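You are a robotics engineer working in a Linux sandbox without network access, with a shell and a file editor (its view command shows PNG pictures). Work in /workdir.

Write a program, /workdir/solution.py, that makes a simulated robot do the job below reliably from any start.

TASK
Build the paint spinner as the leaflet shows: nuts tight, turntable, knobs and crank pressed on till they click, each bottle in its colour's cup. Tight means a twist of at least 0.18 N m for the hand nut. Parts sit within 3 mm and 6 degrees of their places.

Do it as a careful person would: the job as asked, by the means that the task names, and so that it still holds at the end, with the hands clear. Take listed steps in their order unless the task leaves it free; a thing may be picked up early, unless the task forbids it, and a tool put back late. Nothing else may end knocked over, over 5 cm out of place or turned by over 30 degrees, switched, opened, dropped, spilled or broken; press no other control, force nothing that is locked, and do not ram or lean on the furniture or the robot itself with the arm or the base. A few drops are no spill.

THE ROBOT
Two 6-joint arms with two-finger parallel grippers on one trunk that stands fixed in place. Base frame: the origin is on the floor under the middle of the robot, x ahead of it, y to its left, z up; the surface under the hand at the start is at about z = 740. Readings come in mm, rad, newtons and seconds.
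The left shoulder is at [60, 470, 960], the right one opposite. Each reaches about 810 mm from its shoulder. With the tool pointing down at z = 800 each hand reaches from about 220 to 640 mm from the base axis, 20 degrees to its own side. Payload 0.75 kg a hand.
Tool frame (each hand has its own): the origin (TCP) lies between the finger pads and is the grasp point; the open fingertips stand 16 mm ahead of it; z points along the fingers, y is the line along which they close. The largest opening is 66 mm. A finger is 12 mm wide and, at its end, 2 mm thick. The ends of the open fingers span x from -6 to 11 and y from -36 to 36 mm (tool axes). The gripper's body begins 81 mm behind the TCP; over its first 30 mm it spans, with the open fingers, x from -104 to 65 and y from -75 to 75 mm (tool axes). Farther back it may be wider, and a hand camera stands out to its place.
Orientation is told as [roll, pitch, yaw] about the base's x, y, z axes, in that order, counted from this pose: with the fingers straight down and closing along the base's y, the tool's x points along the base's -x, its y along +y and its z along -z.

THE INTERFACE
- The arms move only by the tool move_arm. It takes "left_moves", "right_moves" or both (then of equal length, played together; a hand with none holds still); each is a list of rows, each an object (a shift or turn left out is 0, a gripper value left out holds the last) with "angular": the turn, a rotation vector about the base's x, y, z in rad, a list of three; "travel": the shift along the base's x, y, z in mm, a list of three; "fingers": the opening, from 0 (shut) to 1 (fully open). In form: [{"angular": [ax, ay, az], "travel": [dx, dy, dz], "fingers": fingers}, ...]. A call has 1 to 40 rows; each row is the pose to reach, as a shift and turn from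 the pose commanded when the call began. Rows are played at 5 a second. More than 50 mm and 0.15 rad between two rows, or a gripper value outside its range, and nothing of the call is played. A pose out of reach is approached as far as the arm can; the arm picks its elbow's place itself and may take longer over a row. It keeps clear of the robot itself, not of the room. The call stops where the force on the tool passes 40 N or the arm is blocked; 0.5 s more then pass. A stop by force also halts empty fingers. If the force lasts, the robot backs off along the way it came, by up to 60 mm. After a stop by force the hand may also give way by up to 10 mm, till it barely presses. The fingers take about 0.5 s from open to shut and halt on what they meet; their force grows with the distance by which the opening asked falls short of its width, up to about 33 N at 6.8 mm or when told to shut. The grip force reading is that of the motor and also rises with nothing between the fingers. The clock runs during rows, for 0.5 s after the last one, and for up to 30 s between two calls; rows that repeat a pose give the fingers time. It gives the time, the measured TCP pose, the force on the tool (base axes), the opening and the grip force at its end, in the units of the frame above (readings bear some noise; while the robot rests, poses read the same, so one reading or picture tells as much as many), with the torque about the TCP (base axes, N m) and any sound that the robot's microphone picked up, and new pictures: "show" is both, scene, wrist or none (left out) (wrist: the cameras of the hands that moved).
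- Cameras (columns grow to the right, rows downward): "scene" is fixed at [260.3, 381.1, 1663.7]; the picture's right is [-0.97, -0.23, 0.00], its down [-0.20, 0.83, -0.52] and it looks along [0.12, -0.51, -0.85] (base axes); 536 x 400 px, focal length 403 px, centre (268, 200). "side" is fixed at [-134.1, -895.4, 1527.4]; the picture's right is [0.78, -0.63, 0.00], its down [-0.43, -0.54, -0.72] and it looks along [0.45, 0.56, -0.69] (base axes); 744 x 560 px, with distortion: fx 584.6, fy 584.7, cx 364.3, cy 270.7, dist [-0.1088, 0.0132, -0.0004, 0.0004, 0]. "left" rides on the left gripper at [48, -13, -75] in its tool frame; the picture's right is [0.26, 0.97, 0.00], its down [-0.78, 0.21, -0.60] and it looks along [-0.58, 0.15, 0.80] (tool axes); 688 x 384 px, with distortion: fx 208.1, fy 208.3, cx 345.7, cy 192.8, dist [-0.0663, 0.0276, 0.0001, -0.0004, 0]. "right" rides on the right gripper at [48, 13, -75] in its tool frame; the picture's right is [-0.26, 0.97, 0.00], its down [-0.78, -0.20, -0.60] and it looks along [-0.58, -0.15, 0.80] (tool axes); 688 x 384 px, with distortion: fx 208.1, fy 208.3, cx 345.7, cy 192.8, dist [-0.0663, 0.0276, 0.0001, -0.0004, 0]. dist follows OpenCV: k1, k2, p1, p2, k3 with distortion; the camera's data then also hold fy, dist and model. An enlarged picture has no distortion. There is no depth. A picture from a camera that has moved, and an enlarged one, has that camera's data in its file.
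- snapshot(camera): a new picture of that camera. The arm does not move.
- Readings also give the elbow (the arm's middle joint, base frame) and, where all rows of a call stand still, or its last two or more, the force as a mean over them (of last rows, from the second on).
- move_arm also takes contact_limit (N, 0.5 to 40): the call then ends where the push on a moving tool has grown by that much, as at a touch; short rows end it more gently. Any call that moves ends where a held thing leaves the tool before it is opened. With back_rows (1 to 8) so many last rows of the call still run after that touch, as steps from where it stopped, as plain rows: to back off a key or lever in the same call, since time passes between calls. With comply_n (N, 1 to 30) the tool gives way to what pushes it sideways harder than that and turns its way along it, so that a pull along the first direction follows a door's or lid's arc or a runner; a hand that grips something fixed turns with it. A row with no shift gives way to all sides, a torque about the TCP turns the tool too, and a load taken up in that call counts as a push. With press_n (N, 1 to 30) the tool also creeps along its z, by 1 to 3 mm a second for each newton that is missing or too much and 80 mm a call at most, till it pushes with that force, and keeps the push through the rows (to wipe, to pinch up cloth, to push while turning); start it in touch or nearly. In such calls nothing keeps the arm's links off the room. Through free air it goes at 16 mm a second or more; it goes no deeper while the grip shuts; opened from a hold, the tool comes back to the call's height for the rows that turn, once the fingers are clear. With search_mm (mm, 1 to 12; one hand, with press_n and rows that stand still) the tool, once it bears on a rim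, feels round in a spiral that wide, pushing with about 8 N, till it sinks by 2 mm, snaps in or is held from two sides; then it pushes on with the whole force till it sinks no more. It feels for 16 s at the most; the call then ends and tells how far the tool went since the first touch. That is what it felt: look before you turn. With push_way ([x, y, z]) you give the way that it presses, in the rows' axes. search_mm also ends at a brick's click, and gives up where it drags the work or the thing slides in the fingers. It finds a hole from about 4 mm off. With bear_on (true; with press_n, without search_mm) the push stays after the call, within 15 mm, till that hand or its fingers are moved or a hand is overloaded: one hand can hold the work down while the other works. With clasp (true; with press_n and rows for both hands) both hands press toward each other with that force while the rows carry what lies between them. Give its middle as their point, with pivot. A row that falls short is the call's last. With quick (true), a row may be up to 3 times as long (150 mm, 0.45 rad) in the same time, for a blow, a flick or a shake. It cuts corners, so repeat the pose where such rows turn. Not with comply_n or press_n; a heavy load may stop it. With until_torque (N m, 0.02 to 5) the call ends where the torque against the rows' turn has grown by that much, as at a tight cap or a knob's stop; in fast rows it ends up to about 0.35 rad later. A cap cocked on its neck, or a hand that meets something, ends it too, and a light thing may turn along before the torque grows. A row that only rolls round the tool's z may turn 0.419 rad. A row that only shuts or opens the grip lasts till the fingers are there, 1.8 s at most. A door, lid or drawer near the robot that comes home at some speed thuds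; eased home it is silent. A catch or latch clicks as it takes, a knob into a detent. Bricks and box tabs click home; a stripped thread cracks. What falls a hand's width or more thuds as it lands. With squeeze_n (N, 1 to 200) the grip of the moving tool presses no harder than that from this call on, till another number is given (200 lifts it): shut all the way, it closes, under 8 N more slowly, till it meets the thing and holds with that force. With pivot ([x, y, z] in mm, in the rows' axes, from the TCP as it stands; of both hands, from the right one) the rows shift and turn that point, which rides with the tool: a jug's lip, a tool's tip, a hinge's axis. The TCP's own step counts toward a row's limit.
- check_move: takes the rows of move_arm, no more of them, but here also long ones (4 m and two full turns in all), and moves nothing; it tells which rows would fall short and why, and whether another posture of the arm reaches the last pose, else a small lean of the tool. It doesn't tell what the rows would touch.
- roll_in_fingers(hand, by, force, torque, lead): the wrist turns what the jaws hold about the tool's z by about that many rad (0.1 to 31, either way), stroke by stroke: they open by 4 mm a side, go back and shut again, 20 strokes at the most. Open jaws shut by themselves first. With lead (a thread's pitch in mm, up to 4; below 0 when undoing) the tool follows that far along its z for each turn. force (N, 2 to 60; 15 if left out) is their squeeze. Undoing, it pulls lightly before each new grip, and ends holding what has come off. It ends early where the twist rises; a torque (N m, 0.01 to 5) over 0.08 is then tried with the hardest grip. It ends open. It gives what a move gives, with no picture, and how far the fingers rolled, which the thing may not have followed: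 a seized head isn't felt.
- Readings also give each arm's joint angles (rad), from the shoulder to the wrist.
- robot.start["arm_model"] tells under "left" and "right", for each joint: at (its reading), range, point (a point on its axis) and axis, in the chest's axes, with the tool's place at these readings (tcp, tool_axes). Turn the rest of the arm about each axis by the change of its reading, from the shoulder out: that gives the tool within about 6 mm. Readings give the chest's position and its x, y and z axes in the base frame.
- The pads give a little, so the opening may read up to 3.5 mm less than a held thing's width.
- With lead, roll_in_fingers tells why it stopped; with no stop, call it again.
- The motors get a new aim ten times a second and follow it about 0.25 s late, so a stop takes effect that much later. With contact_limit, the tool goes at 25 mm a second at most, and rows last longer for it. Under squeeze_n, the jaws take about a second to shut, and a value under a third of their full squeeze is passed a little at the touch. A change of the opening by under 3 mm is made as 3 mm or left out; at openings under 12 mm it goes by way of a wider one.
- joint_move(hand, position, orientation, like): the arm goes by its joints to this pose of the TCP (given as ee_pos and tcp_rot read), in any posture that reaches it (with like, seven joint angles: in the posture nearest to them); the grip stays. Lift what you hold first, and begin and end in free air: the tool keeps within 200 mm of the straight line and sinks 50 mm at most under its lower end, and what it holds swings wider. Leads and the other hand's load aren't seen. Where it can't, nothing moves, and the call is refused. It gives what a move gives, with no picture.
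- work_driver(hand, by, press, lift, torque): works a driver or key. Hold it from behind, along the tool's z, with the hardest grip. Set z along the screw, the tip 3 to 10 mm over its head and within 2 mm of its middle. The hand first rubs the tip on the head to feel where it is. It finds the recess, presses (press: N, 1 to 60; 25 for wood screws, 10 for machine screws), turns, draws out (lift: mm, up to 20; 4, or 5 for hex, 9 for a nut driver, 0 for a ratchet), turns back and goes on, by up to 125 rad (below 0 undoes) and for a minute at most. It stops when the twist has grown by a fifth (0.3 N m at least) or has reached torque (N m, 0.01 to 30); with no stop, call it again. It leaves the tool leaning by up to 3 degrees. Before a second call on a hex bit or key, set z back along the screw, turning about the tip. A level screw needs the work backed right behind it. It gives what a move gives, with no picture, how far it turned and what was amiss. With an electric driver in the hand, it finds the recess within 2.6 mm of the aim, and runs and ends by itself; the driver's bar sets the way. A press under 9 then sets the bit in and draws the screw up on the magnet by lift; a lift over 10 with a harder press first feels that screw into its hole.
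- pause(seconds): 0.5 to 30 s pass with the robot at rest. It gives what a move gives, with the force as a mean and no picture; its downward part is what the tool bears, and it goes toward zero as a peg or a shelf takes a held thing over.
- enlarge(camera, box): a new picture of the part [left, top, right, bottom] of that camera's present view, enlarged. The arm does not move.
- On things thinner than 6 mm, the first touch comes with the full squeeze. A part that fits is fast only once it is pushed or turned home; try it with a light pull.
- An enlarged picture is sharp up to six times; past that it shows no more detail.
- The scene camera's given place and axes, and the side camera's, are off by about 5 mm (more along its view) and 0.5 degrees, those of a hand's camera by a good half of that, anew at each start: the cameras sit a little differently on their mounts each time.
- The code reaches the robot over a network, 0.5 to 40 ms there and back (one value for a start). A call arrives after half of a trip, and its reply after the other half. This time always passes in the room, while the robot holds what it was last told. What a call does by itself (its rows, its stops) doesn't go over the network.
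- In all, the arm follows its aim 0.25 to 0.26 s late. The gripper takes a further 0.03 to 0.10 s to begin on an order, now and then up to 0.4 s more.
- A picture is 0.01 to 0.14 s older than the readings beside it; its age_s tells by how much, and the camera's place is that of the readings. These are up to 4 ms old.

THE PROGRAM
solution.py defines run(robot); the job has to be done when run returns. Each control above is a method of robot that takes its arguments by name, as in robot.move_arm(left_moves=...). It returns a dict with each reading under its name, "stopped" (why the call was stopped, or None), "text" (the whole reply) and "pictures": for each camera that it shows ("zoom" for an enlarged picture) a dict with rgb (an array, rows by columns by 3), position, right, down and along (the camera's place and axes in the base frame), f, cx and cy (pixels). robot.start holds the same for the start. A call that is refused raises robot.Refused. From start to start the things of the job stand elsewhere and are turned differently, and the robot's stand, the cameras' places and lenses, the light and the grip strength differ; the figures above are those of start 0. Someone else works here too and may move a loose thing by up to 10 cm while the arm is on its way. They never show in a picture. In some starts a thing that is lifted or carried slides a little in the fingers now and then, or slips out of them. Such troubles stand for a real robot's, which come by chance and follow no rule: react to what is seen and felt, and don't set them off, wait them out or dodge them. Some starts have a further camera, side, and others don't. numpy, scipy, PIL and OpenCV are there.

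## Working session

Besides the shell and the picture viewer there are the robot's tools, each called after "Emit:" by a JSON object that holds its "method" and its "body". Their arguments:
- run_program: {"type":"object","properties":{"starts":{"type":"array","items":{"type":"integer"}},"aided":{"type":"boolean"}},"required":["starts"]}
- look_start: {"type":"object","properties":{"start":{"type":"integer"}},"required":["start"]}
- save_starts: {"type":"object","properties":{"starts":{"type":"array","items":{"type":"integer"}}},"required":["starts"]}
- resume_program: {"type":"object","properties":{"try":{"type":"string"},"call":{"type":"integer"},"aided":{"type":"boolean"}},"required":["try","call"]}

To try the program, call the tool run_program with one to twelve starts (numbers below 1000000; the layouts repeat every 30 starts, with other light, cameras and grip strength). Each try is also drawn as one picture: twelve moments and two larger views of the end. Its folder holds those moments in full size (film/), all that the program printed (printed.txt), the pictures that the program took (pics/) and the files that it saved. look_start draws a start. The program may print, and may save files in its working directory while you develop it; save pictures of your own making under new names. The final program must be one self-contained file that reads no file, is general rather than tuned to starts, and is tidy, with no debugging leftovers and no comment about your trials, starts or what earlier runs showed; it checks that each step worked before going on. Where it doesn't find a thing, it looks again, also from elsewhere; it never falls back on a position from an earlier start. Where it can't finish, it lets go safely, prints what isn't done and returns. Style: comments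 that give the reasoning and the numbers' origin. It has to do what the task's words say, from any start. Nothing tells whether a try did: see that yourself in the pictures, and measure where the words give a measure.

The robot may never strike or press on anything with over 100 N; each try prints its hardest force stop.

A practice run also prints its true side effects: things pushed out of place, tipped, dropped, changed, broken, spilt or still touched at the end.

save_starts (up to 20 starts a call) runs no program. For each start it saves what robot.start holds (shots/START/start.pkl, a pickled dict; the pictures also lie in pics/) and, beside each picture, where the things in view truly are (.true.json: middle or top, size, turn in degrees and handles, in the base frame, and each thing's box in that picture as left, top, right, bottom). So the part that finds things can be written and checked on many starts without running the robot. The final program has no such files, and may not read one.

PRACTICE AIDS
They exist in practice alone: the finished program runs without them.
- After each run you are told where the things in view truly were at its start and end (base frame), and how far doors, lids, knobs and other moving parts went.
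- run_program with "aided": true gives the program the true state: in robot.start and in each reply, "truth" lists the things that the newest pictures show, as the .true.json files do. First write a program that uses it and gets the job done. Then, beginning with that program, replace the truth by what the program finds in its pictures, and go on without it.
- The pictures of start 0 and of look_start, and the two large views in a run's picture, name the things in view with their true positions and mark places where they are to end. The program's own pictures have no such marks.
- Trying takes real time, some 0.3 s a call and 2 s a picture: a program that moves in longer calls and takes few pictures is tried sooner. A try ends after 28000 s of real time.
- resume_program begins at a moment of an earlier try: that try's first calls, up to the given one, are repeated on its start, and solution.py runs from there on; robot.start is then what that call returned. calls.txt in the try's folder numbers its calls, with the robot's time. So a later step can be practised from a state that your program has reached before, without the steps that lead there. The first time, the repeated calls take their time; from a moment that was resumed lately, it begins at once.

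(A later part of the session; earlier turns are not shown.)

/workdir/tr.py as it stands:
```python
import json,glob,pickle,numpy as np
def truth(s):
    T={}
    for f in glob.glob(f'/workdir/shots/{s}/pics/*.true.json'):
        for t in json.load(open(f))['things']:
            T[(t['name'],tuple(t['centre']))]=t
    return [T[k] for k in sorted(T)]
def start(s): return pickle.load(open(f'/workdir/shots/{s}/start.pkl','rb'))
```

View /workdir/v/sc0.jpg

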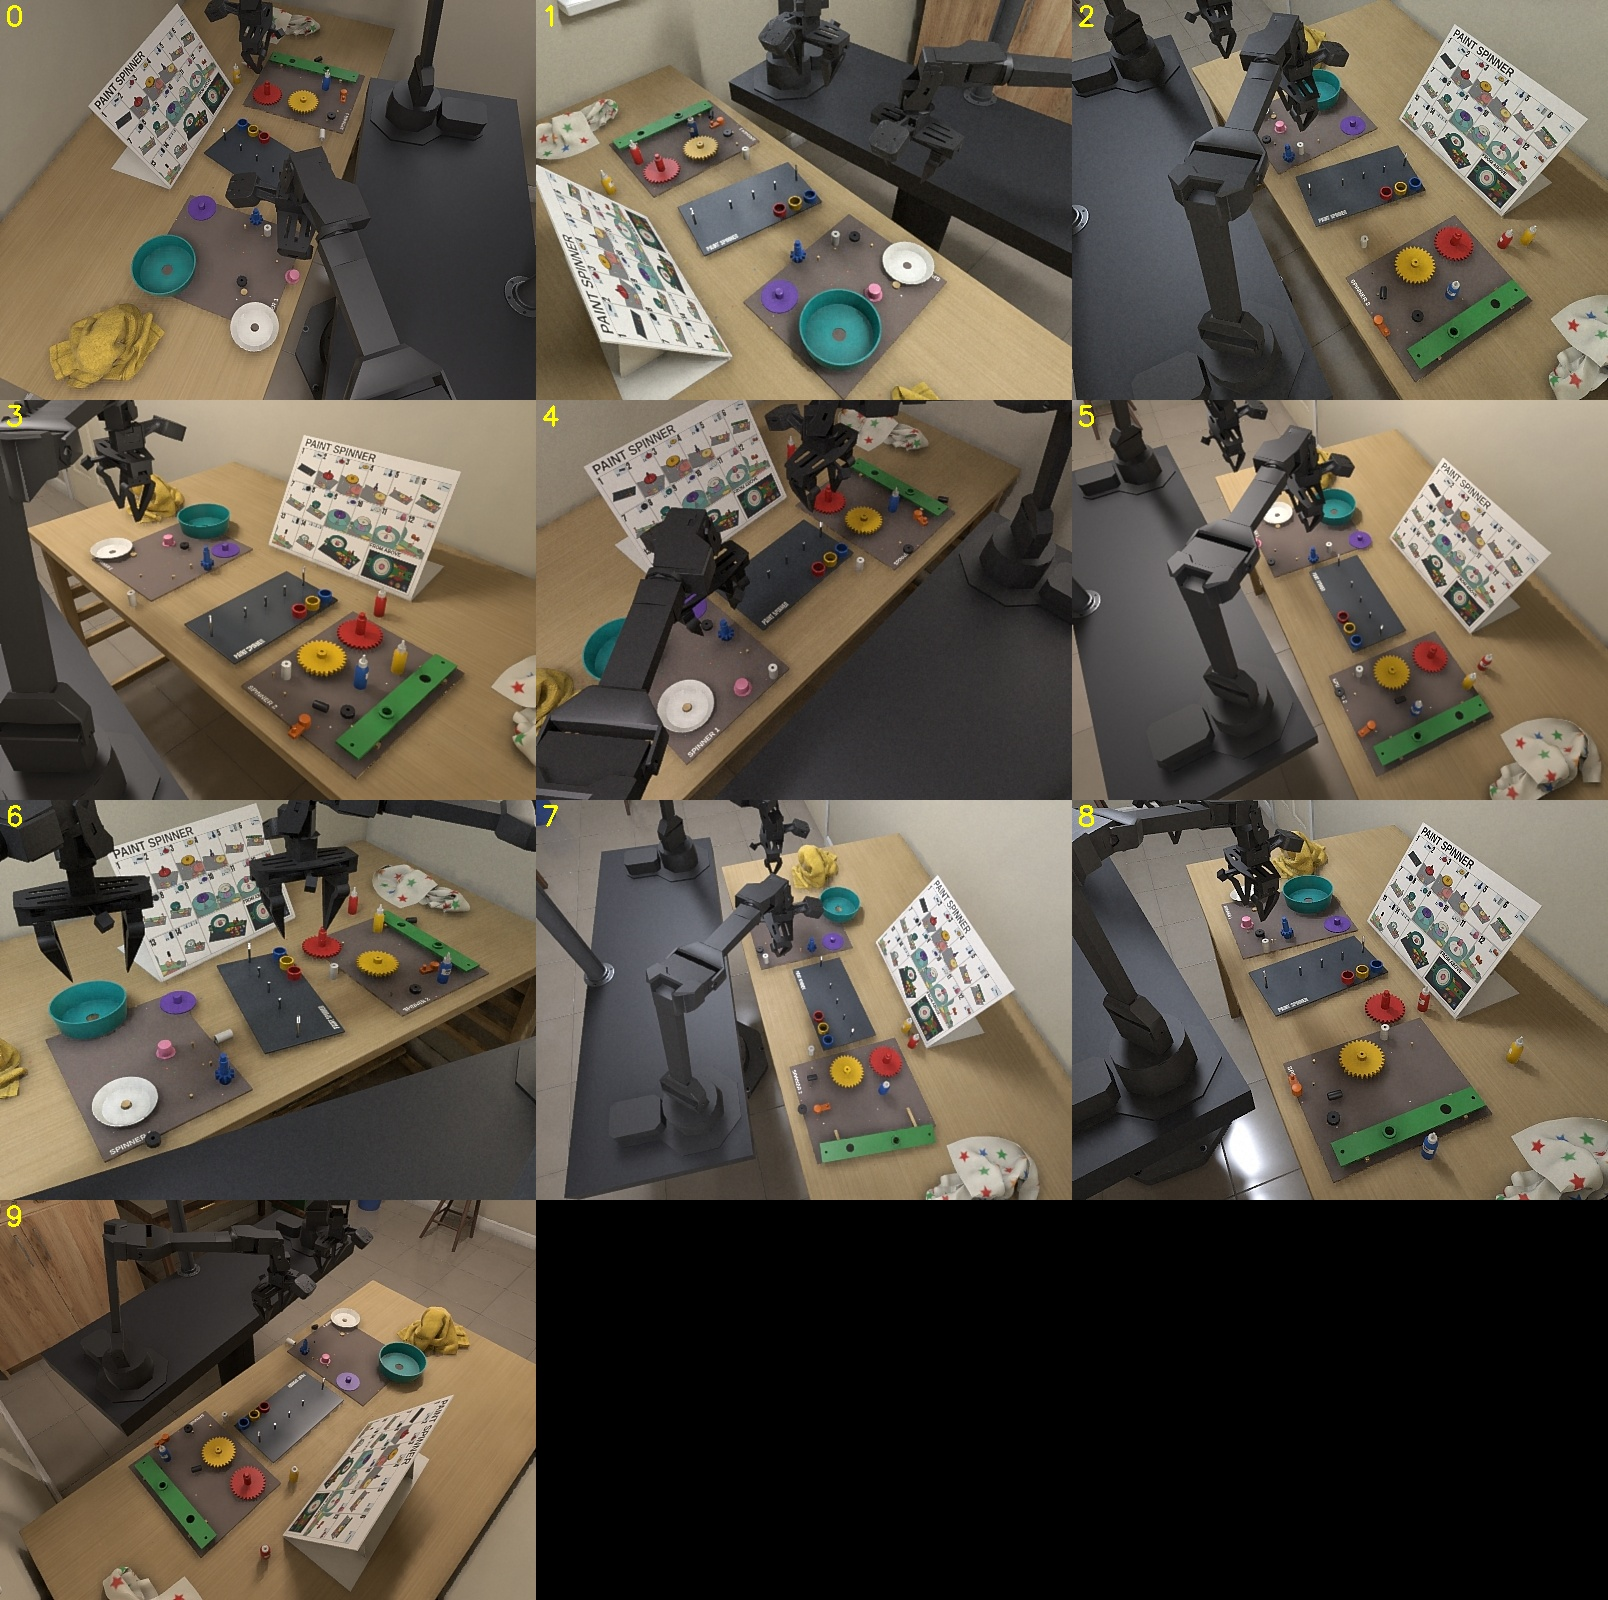

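View /workdir/v/sc1.jpg

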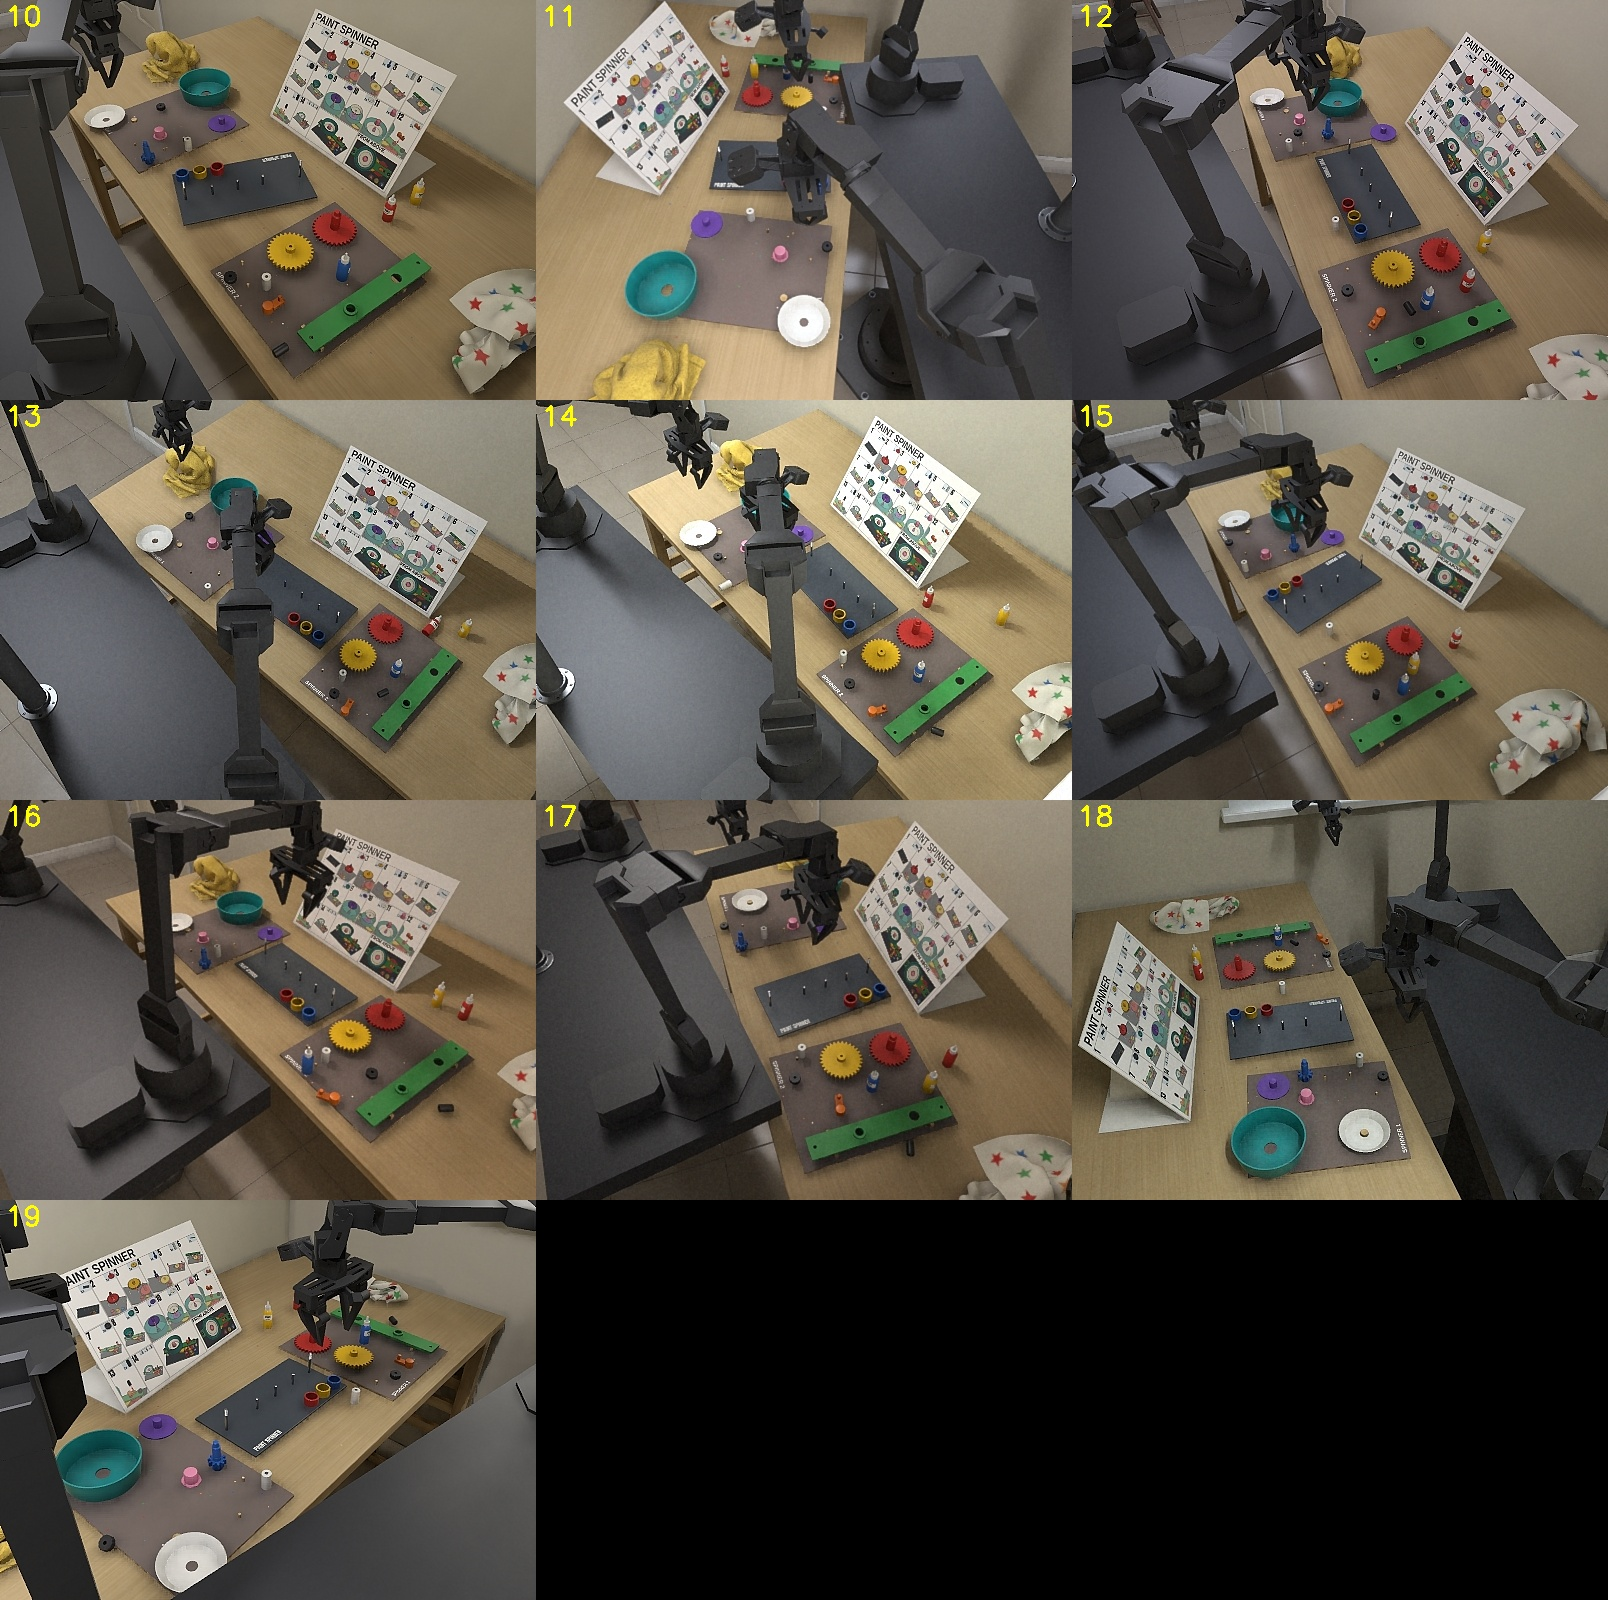

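View /workdir/v/sc2.jpg

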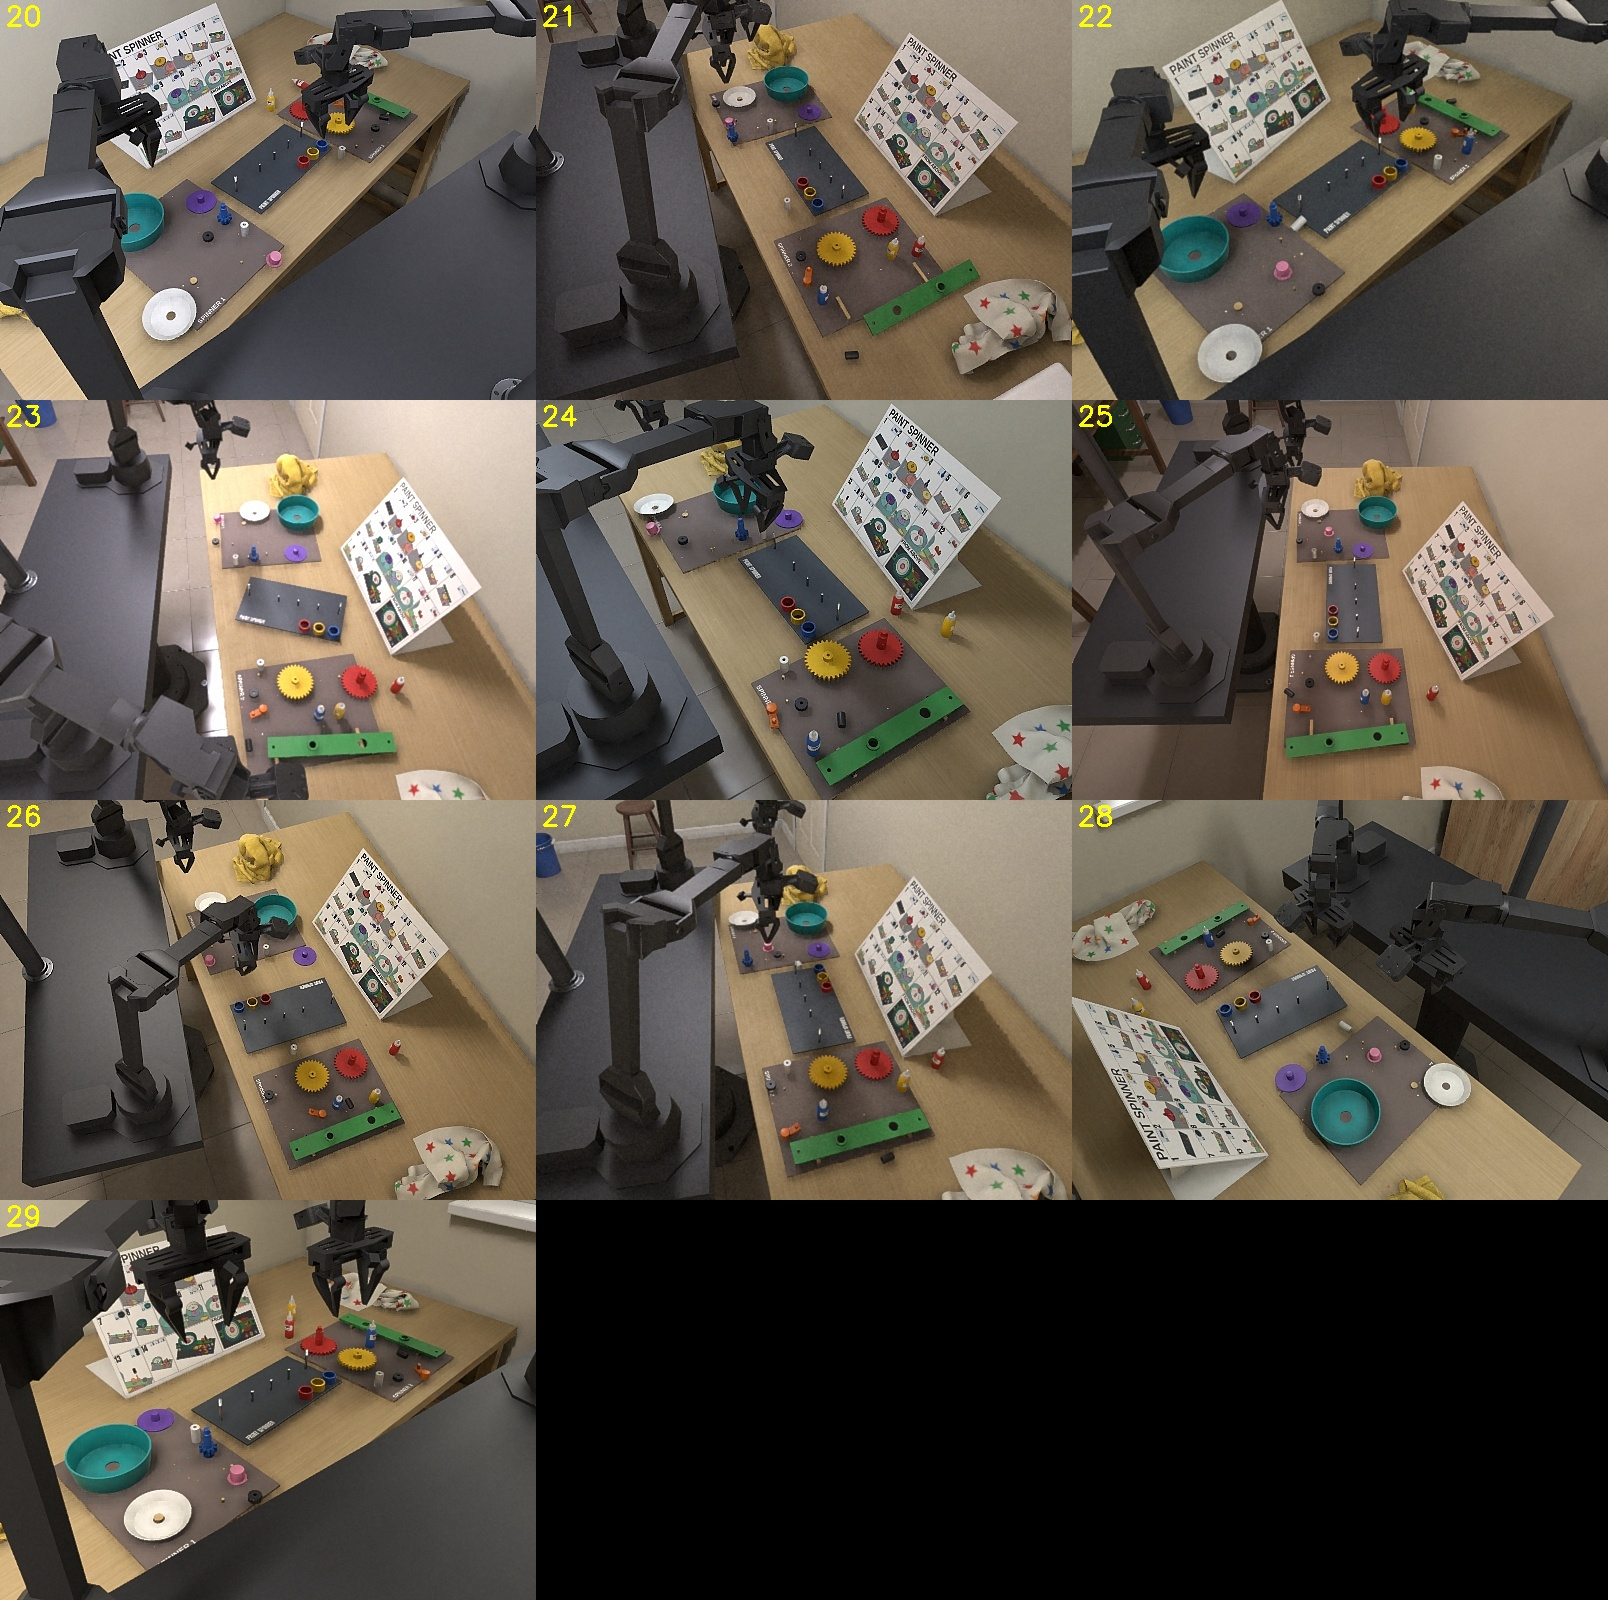

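```bash
cd /workdir
python3 - <<'E'
from tr import *
R=np.array([60,-470.]);L=np.array([60,470.])
for s in range(30):
    T=truth(s)
    b=[t for t in T if t['name']=='spinner base'][0]
    a=np.radians(b['yaw']);u=np.array([np.cos(a),np.sin(a)]);v=np.array([-u[1],u[0]]);c=np.array(b['centre'][:2])
    f=lambda p:'%d/%d'%(np.linalg.norm(p-R),np.linalg.norm(p-L))
    o='%2d yaw%4d postA %s spin %s crank %s postB %s |'%(s,b['yaw'],f(c-138*u+20*v),f(c-45*u+20*v),f(c+75*u+20*v),f(c+138*u+20*v))
    for t in T:
        p=np.array(t['centre'][:2])
        if t['name'] in('spinner base',):continue
        if np.linalg.norm(p-R)>600: o+=' %s %s'%(t['name'].split()[-1][:4],f(p))
    print(o)
E
```

```text
 0 yaw -26 postA 366/728 spin 406/798 crank 479/895 postB 525/948 | nut 640/522 dish 699/414 guar 763/651
 1 yaw 161 postA 513/947 spin 439/877 crank 357/794 postB 323/754 | dish 649/455 guar 757/627
 2 yaw  -5 postA 452/648 spin 509/700 crank 596/779 postB 646/824 | nut 626/439 dish 753/337 guar 823/521 bott 642/1135 bott 698/1182
 3 yaw   6 postA 445/763 spin 527/802 crank 638/865 postB 697/903 | gear 608/1058 nut 792/594 dish 793/402 gear 696/667 guar 912/654 bott 705/1090
 4 yaw -91 postA 598/676 spin 536/750 crank 471/850 postB 447/905 | nut 661/600 dish 727/415 gear 621/575 guar 831/553 bott 692/1203
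 5 yaw -94 postA 541/756 spin 486/830 crank 434/931 postB 418/986 | dish 719/471 guar 761/664 bott 615/1254
 6 yaw   0 postA 485/693 spin 556/744 crank 655/820 postB 709/864 | gear 633/1003 grip 661/1247 nut 673/366 dish 731/404 spac 612/624 guar 888/608 bott 638/1151 bott 753/1211
 7 yaw -84 postA 598/671 spin 544/751 crank 493/857 postB 477/914 | dish 783/326 gear 638/598 guar 859/610 bott 626/1010 bott 618/1053
 8 yaw  -4 postA 338/815 spin 418/858 crank 526/924 postB 585/963 | dish 702/571 guar 717/756 bott 696/1393
 9 yaw -96 postA 583/720 spin 520/789 crank 455/885 postB 430/937 | nut 648/426 dish 769/394 guar 848/665 bott 627/1223
10 yaw 162 postA 612/900 spin 545/824 crank 472/731 postB 442/686 | nut 811/485 dish 785/340 spac 634/599 guar 891/614 bott 646/1113 bott 735/1165
11 yaw 172 postA 488/947 spin 404/892 crank 302/832 postB 255/806 | dish 665/460 guar 768/742
12 yaw -99 postA 550/756 spin 489/824 crank 426/919 postB 403/971 | dish 748/424 guar 751/646
13 yaw -78 postA 673/585 spin 618/664 crank 561/772 postB 540/829 | nut 896/371 dish 835/257 spac 600/460 gear 705/520 guar 931/521 bott 670/1074 bott 710/1154
14 yaw -99 postA 648/706 spin 580/766 crank 503/853 postB 470/901 | nut 666/433 dish 779/366 gear 655/575 guar 850/582 bott 671/1217
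15 yaw-173 postA 553/969 spin 461/931 crank 343/894 postB 281/880 | dish 656/477 guar 675/672 bott 608/1289
16 yaw -92 postA 534/797 spin 488/874 crank 450/977 postB 443/1032 | dish 666/484 guar 729/679 bott 656/1263 bott 684/1328
17 yaw  -3 postA 268/807 spin 345/842 crank 453/898 postB 512/932 | dish 644/503 guar 773/690
18 yaw   5 postA 472/682 spin 545/724 crank 647/792 postB 703/832 | dish 756/415 gear 676/608 guar 869/578 bott 714/1106 bott 718/1163
19 yaw -79 postA 680/600 spin 625/678 crank 569/784 postB 548/841 | nut 887/332 dish 771/277 spac 609/464 gear 690/492 guar 898/494 bott 736/1037 bott 744/1156
20 yaw -77 postA 686/625 spin 637/704 crank 589/810 postB 573/867 | gear 614/983 nut 740/468 dish 845/280 spac 656/492 gear 700/520 guar 912/526 bott 618/1180 bott 709/981 bott 714/1119
21 yaw -79 postA 637/616 spin 584/697 crank 532/806 postB 514/864 | nut 724/310 dish 760/359 spac 638/524 guar 840/492
22 yaw -80 postA 675/594 spin 618/672 crank 559/777 postB 536/834 | nut 651/392 dish 836/241 spac 669/548 gear 720/552 guar 883/478 bott 707/1066
23 yaw -20 postA 584/629 spin 624/710 crank 690/817 postB 730/875 | gear 660/1047 nut 728/387 dish 911/444 spac 665/508 gear 707/543 guar 960/601 bott 746/1126
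24 yaw -91 postA 561/809 spin 518/885 crank 483/987 postB 476/1042 | dish 676/430 guar 717/656 bott 659/1258
25 yaw -90 postA 605/704 spin 548/778 crank 491/878 postB 470/932 | dish 766/379 gear 619/602 guar 855/606 bott 637/1182
26 yaw-174 postA 597/928 spin 507/883 crank 393/837 postB 335/819 | nut 628/456 dish 739/375 spac 605/646 guar 740/596 bott 687/1149
27 yaw  95 postA 434/807 spin 482/722 crank 561/615 postB 608/562 | nut 670/467 dish 842/250 spac 650/554 gear 607/431 guar 875/470 bott 666/1056
28 yaw -12 postA 409/719 spin 468/777 crank 557/862 postB 608/909 | nut 610/486 dish 738/388 gear 623/681 guar 766/631 bott 656/1214 bott 706/1178
29 yaw -81 postA 675/598 spin 617/674 crank 557/779 postB 533/835 | nut 629/394 dish 791/324 spac 713/526 gear 689/486 guar 865/462 bott 642/992 bott 701/1093
```

```bash
cd /workdir; cat > solution.py <<'E'
import numpy as np, cv2, time, pickle
from scipy.spatial.transform import Rotation as Rot
def run(robot):
    log=[]
    def mv(d,w=(0,0,0),n=None,**k):
        d=np.array(d,float);w=np.array(w,float)
        n=n or max(1,int(np.ceil(max(np.linalg.norm(d)/30,np.linalg.norm(w)/0.12))))
        rows=[dict(travel=list(d*(i+1)/n),angular=list(w*(i+1)/n)) for i in range(n)]
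        t=time.time()
        r=robot.move_arm(right_moves=rows,**k)
        print('mv',d,w,n,'real %.2f'%(time.time()-t),'t',r['t'],r['right_ee_pos'],r['right_tcp_rot'],r['right_force'],r['stopped'])
        return r
    r=mv([0,0,0]);print(r['text']);print(list(r))
    r=mv([-60,80,-130]);print(r['text'])
    for i in range(2): mv([0,0,0])
    for ax in range(3):
        for s in (1,1,1,1,1,1,-1,-1,-1,-1,-1,-1):
            d=np.zeros(3);d[ax]=s; mv(d)
    t=time.time();r=robot.snapshot(camera='right');print('snap',time.time()-t,r['text'])
    t=time.time();r=robot.enlarge(camera='right',box=[200,20,500,190]);print('zoom',time.time()-t,r['text'])
    t=time.time();r=mv([0,0,0],show='wrist')
    print(robot.check_move(right_moves=[dict(travel=[500,0,0])])['text'])
    mv([0,0,0],n=40)
    mv([0,0,60],n=40)
E
```

```text
(no output)
```

Emit:
{"method": "run_program", "body": {"starts": [0]}}

```text
start 0: the program ran to its end; ended at 49 s after 46 calls; force stops 0; side effects: none; picture: runs/004_start0/film.png
truly, at the start (base frame, mm): spinner base middle [434.0, -289.0, 771.0], turned -26.0 degrees; crank gear middle [482.0, -549.0, 776.0], turned -98.0 degrees; double gear middle [364.0, -532.0, 762.0], turned -98.0 degrees; spindle gear middle [406.0, -94.0, 778.0], turned -11.0 degrees; spacer middle [370.0, -68.0, 763.0], turned -98.0 degrees; spacer middle [285.0, -424.0, 749.0], turned 7.0 degrees; gear bridge middle [359.0, -701.0, 762.0], turned -8.0 degrees; splash guard middle [585.0, 84.0, 768.0], turned -172.0 degrees; paper dish middle [345.0, 169.0, 753.0], turned -98.0 degrees; squeeze bottle middle [566.0, -670.0, 752.0], turned -104.0 degrees; squeeze bottle middle [596.0, -595.0, 778.0], turned -102.0 degrees; squeeze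 bottle middle [306.0, -622.0, 783.0], turned 49.0 degrees; hand nut middle [400.0, 73.0, 753.0], turned -21.0 degrees; hand nut middle [269.0, -500.0, 753.0], turned -142.0 degrees; crank middle [245.0, -593.0, 756.0], turned 94.0 degrees; crank grip middle [351.0, -754.0, 748.0], turned 49.0 degrees
truly, at the end (base frame, mm): spinner base middle [434.0, -289.0, 771.0], turned -26.0 degrees; crank gear middle [482.0, -549.0, 776.0], turned -98.0 degrees; double gear middle [364.0, -532.0, 762.0], turned -98.0 degrees; spindle gear middle [406.0, -94.0, 778.0], turned -11.0 degrees; spacer middle [370.0, -68.0, 763.0], turned -98.0 degrees; spacer middle [285.0, -424.0, 749.0], turned 7.0 degrees; gear bridge middle [359.0, -701.0, 762.0], turned -8.0 degrees; splash guard middle [585.0, 84.0, 768.0], turned -172.0 degrees; paper dish middle [345.0, 169.0, 753.0], turned -98.0 degrees; squeeze bottle middle [566.0, -670.0, 752.0], turned -104.0 degrees; squeeze bottle middle [596.0, -595.0, 778.0], turned -102.0 degrees; squeeze bottle middle [306.0, -622.0, 783.0], turned 49.0 degrees; hand nut middle [400.0, 73.0, 753.0], turned -21.0 degrees; hand nut middle [269.0, -500.0, 753.0], turned -142.0 degrees; crank middle [245.0, -593.0, 756.0], turned 94.0 degrees; crank grip middle [351.0, -754.0, 748.0], turned 49.0 degrees
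 0.] 1 real 0.95 t 18.8 [396.9, -291.0, 903.4] [-0.009, 0.009, 0.002] [0.4, 0.6, 0.6] None
mv [ 0. -1.  0.] [0. 0. 0.] 1 real 0.77 t 19.5 [397.5, -291.9, 903.1] [-0.009, 0.009, 0.002] [1.4, 0.8, -0.2] None
mv [ 0. -1.  0.] [0. 0. 0.] 1 real 1.05 t 20.2 [397.0, -293.6, 902.5] [-0.011, 0.012, 0.001] [2.1, 1.7, 0.9] None
mv [ 0. -1.  0.] [0. 0. 0.] 1 real 1.08 t 21.0 [397.0, -294.7, 902.3] [-0.011, 0.014, 0.002] [2.1, 2.1, 1.5] None
mv [ 0. -1.  0.] [0. 0. 0.] 1 real 1.24 t 21.7 [397.0, -295.0, 902.1] [-0.011, 0.014, 0.002] [1.4, 0.7, 0.1] None
mv [0. 0. 1.] [0. 0. 0.] 1 real 1.14 t 22.5 [397.4, -295.3, 902.2] [-0.011, 0.014, 0.002] [1.8, 2.1, -0.4] None
mv [0. 0. 1.] [0. 0. 0.] 1 real 1.09 t 23.2 [397.6, -295.6, 902.2] [-0.011, 0.014, 0.002] [1.9, 1.0, -0.6] None
mv [0. 0. 1.] [0. 0. 0.] 1 real 1.08 t 23.9 [397.2, -295.7, 902.2] [-0.012, 0.016, 0.002] [1.0, 1.6, -0.3] None
mv [0. 0. 1.] [0. 0. 0.] 1 real 0.98 t 24.7 [396.6, -296.1, 901.9] [-0.014, 0.019, 0.002] [0.2, -0.2, -0.9] None
mv [0. 0. 1.] [0. 0. 0.] 1 real 0.96 t 25.4 [395.9, -296.4, 902.2] [-0.016, 0.021, 0.002] [-0.9, -1.0, -2.1] None
mv [0. 0. 1.] [0. 0. 0.] 1 real 0.96 t 26.2 [395.5, -296.6, 902.2] [-0.016, 0.023, 0.002] [-0.3, -0.8, -1.3] None
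mv [ 0.  0. -1.] [0. 0. 0.] 1 real 1.20 t 26.9 [395.4, -296.6, 902.2] [-0.016, 0.024, 0.002] [-0.8, -1.4, -2.2] None
mv [ 0.  0. -1.] [0. 0. 0.] 1 real 0.90 t 27.6 [395.4, -296.6, 902.2] [-0.016, 0.024, 0.002] [0.6, -0.5, -0.7] None
mv [ 0.  0. -1.] [0. 0. 0.] 1 real 1.11 t 28.4 [395.9, -296.4, 902.2] [-0.016, 0.021, 0.002] [0.8, 0.6, 0.4] None
mv [ 0.  0. -1.] [0. 0. 0.] 1 real 1.03 t 29.1 [396.4, -296.1, 902.0] [-0.014, 0.019, 0.002] [1.2, 1.3, 0.3] None
mv [ 0.  0. -1.] [0. 0. 0.] 1 real 1.10 t 29.9 [396.9, -295.9, 902.0] [-0.012, 0.016, 0.002] [1.2, 1.0, 0.3] None
mv [ 0.  0. -1.] [0. 0. 0.] 1 real 1.11 t 30.6 [397.5, -295.6, 902.2] [-0.011, 0.014, 0.002] [1.6, 1.2, 1.3] None
snap 0.8654675483703613 taken
zoom 0.6788365840911865 2.16 times; it has an f, cx and cy of its own
mv [0. 0. 0.] [0. 0. 0.] 1 real 1.41 t 31.4 [397.5, -295.6, 902.2] [-0.011, 0.014, 0.002] [2.2, 0.2, 0.8] None
right hand would fall short: row 1 (row 1: the arm is stretched; short by 276.0 mm and 0.0 rad; no clear posture reaches the last pose from here)
mv [0. 0. 0.] [0. 0. 0.] 40 real 7.75 t 40.0 [397.5, -295.6, 902.2] [-0.011, 0.014, 0.002] [1.1, 1.5, 0.5] None
mv [ 0.  0. 60.] [0. 0. 0.] 40 real 8.49 t 48.5 [396.5, -296.4, 952.3] [-0.021, 0.033, 0.002] [-0.5, 0.0, -1.2] None
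```

```bash
cd /workdir; head -90 runs/004_start0/printed.txt | cut -c1-170 | sed 's/\[0. 0. 0.\]//' | grep -v '^left\|^chest'
```

```text
mv  [0. 0. 0.] 1 real 1.14 t 0.8 [459.4, -375.3, 1031.2] [-0.005, 0.012, 0.002] [-0.8, 0.5, -1.0] None
t: 0.8
right_ee_pos: [459.4, -375.3, 1031.2]
right_tcp_rot: [-0.005, 0.012, 0.002]
right_force: [-0.8, 0.5, -1.0]
right_mean force: [-1.17, -0.14, -0.67]
right_moment: [0.03, -0.11, 0.02]
right_grip_width: 66.0
right_finger_force: 0.0
right_joint angles: [0.234, 0.183, 0.0, 1.431, -0.003, 1.539, 0.232]
right_elbow: [170.1, -444.0, 1243.9]
right joints allow a turn about the tool's z of: [2.793, -3.142]
['stopped', 'text', 't', 'left_ee_pos', 'left_tcp_rot', 'left_force', 'left_mean force', 'left_moment', 'left_grip_width', 'left_finger_force', 'left_joint angles', 'left
mv [ -60.   80. -130.]  6 real 2.43 t 2.5 [398.9, -297.5, 908.2] [-0.004, 0.0, 0.002] [1.6, 0.2, 1.6] None
t: 2.5
right_ee_pos: [398.9, -297.5, 908.2]
right_tcp_rot: [-0.004, 0.0, 0.002]
right_force: [1.6, 0.2, 1.6]
right_moment: [-0.02, 0.05, 0.01]
right_grip_width: 66.0
right_finger_force: 0.1
right_joint angles: [0.473, 0.183, 0.0, 1.857, -0.003, 1.103, 0.473]
right_elbow: [161.0, -418.2, 1244.0]
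right joints allow a turn about the tool's z of: [2.443, -3.491]
mv  [0. 0. 0.] 1 real 1.06 t 3.3 [398.4, -297.4, 907.3] [-0.004, 0.0, 0.002] [0.5, 0.5, 1.2] None
mv  [0. 0. 0.] 1 real 1.00 t 4.0 [398.4, -297.4, 907.3] [-0.004, 0.0, 0.002] [0.0, -0.1, 1.9] None
mv [1. 0. 0.]  1 real 0.97 t 4.7 [397.9, -297.5, 906.5] [-0.005, 0.002, 0.002] [-1.9, -1.4, 0.7] None
mv [1. 0. 0.]  1 real 1.01 t 5.5 [398.0, -297.5, 906.0] [-0.006, 0.003, 0.002] [-2.5, -0.4, 0.3] None
mv [1. 0. 0.]  1 real 1.40 t 6.2 [398.3, -297.4, 905.6] [-0.007, 0.005, 0.002] [-3.2, -2.4, 0.5] None
mv [1. 0. 0.]  1 real 1.18 t 7.0 [400.0, -296.8, 904.8] [-0.007, 0.005, 0.002] [-3.1, -1.2, 0.0] None
mv [1. 0. 0.]  1 real 1.15 t 7.7 [400.6, -296.4, 904.3] [-0.007, 0.005, 0.002] [-3.4, -1.0, -0.8] None
mv [1. 0. 0.]  1 real 1.09 t 8.4 [401.3, -295.8, 904.8] [-0.007, 0.005, 0.002] [-3.0, -1.5, 0.1] None
mv [-1.  0.  0.]  1 real 1.13 t 9.2 [401.3, -295.8, 904.8] [-0.007, 0.005, 0.002] [-1.6, -1.4, -0.7] None
mv [-1.  0.  0.]  1 real 0.99 t 9.9 [401.3, -295.8, 904.8] [-0.007, 0.005, 0.002] [-0.9, -0.2, 0.9] None
mv [-1.  0.  0.]  1 real 1.08 t 10.7 [401.3, -295.8, 904.8] [-0.007, 0.005, 0.002] [0.8, 0.4, 0.7] None
mv [-1.  0.  0.]  1 real 1.33 t 11.4 [401.0, -295.9, 904.5] [-0.007, 0.005, 0.002] [2.4, -0.1, 0.4] None
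mv [-1.  0.  0.]  1 real 1.11 t 12.1 [400.3, -295.5, 904.0] [-0.007, 0.007, 0.002] [1.1, 0.8, 0.3] None
mv [-1.  0.  0.]  1 real 0.94 t 12.9 [399.2, -295.5, 903.4] [-0.009, 0.009, 0.002] [1.1, 0.8, 0.3] None
mv [0. 1. 0.]  1 real 0.97 t 13.6 [398.9, -294.9, 903.5] [-0.009, 0.009, 0.002] [1.6, 1.7, 0.5] None
mv [0. 1. 0.]  1 real 1.12 t 14.3 [398.6, -294.3, 903.3] [-0.009, 0.009, 0.002] [1.5, 0.4, 1.4] None
mv [0. 1. 0.]  1 real 1.07 t 15.1 [398.4, -293.6, 903.5] [-0.009, 0.009, 0.002] [0.7, 1.0, 0.0] None
mv [0. 1. 0.]  1 real 0.99 t 15.8 [397.9, -293.0, 903.5] [-0.009, 0.009, 0.002] [0.9, 0.6, 0.2] None
mv [0. 1. 0.]  1 real 1.31 t 16.6 [397.3, -291.6, 903.4] [-0.009, 0.009, 0.002] [-1.4, 0.4, -0.5] None
mv [0. 1. 0.]  1 real 1.10 t 17.3 [396.8, -290.8, 903.4] [-0.009, 0.009, 0.002] [0.5, 0.1, 0.1] None
mv [ 0. -1.  0.]  1 real 1.02 t 18.0 [396.8, -290.7, 903.4] [-0.009, 0.009, 0.003] [-1.4, 0.3, -0.3] None
mv [ 0. -1.  0.]  1 real 0.95 t 18.8 [396.9, -291.0, 903.4] [-0.009, 0.009, 0.002] [0.4, 0.6, 0.6] None
mv [ 0. -1.  0.]  1 real 0.77 t 19.5 [397.5, -291.9, 903.1] [-0.009, 0.009, 0.002] [1.4, 0.8, -0.2] None
mv [ 0. -1.  0.]  1 real 1.05 t 20.2 [397.0, -293.6, 902.5] [-0.011, 0.012, 0.001] [2.1, 1.7, 0.9] None
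mv [ 0. -1.  0.]  1 real 1.08 t 21.0 [397.0, -294.7, 902.3] [-0.011, 0.014, 0.002] [2.1, 2.1, 1.5] None
mv [ 0. -1.  0.]  1 real 1.24 t 21.7 [397.0, -295.0, 902.1] [-0.011, 0.014, 0.002] [1.4, 0.7, 0.1] None
mv [0. 0. 1.]  1 real 1.14 t 22.5 [397.4, -295.3, 902.2] [-0.011, 0.014, 0.002] [1.8, 2.1, -0.4] None
mv [0. 0. 1.]  1 real 1.09 t 23.2 [397.6, -295.6, 902.2] [-0.011, 0.014, 0.002] [1.9, 1.0, -0.6] None
mv [0. 0. 1.]  1 real 1.08 t 23.9 [397.2, -295.7, 902.2] [-0.012, 0.016, 0.002] [1.0, 1.6, -0.3] None
mv [0. 0. 1.]  1 real 0.98 t 24.7 [396.6, -296.1, 901.9] [-0.014, 0.019, 0.002] [0.2, -0.2, -0.9] None
mv [0. 0. 1.]  1 real 0.96 t 25.4 [395.9, -296.4, 902.2] [-0.016, 0.021, 0.002] [-0.9, -1.0, -2.1] None
mv [0. 0. 1.]  1 real 0.96 t 26.2 [395.5, -296.6, 902.2] [-0.016, 0.023, 0.002] [-0.3, -0.8, -1.3] None
mv [ 0.  0. -1.]  1 real 1.20 t 26.9 [395.4, -296.6, 902.2] [-0.016, 0.024, 0.002] [-0.8, -1.4, -2.2] None
mv [ 0.  0. -1.]  1 real 0.90 t 27.6 [395.4, -296.6, 902.2] [-0.016, 0.024, 0.002] [0.6, -0.5, -0.7] None
mv [ 0.  0. -1.]  1 real 1.11 t 28.4 [395.9, -296.4, 902.2] [-0.016, 0.021, 0.002] [0.8, 0.6, 0.4] None
mv [ 0.  0. -1.]  1 real 1.03 t 29.1 [396.4, -296.1, 902.0] [-0.014, 0.019, 0.002] [1.2, 1.3, 0.3] None
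mv [ 0.  0. -1.]  1 real 1.10 t 29.9 [396.9, -295.9, 902.0] [-0.012, 0.016, 0.002] [1.2, 1.0, 0.3] None
mv [ 0.  0. -1.]  1 real 1.11 t 30.6 [397.5, -295.6, 902.2] [-0.011, 0.014, 0.002] [1.6, 1.2, 1.3] None
snap 0.8654675483703613 taken
zoom 0.6788365840911865 2.16 times; it has an f, cx and cy of its own
mv  [0. 0. 0.] 1 real 1.41 t 31.4 [397.5, -295.6, 902.2] [-0.011, 0.014, 0.002] [2.2, 0.2, 0.8] None
right hand would fall short: row 1 (row 1: the arm is stretched; short by 276.0 mm and 0.0 rad; no clear posture reaches the last pose from here)
mv  [0. 0. 0.] 40 real 7.75 t 40.0 [397.5, -295.6, 902.2] [-0.011, 0.014, 0.002] [1.1, 1.5, 0.5] None
mv [ 0.  0. 60.]  40 real 8.49 t 48.5 [396.5, -296.4, 952.3] [-0.021, 0.033, 0.002] [-0.5, 0.0, -1.2] None
```

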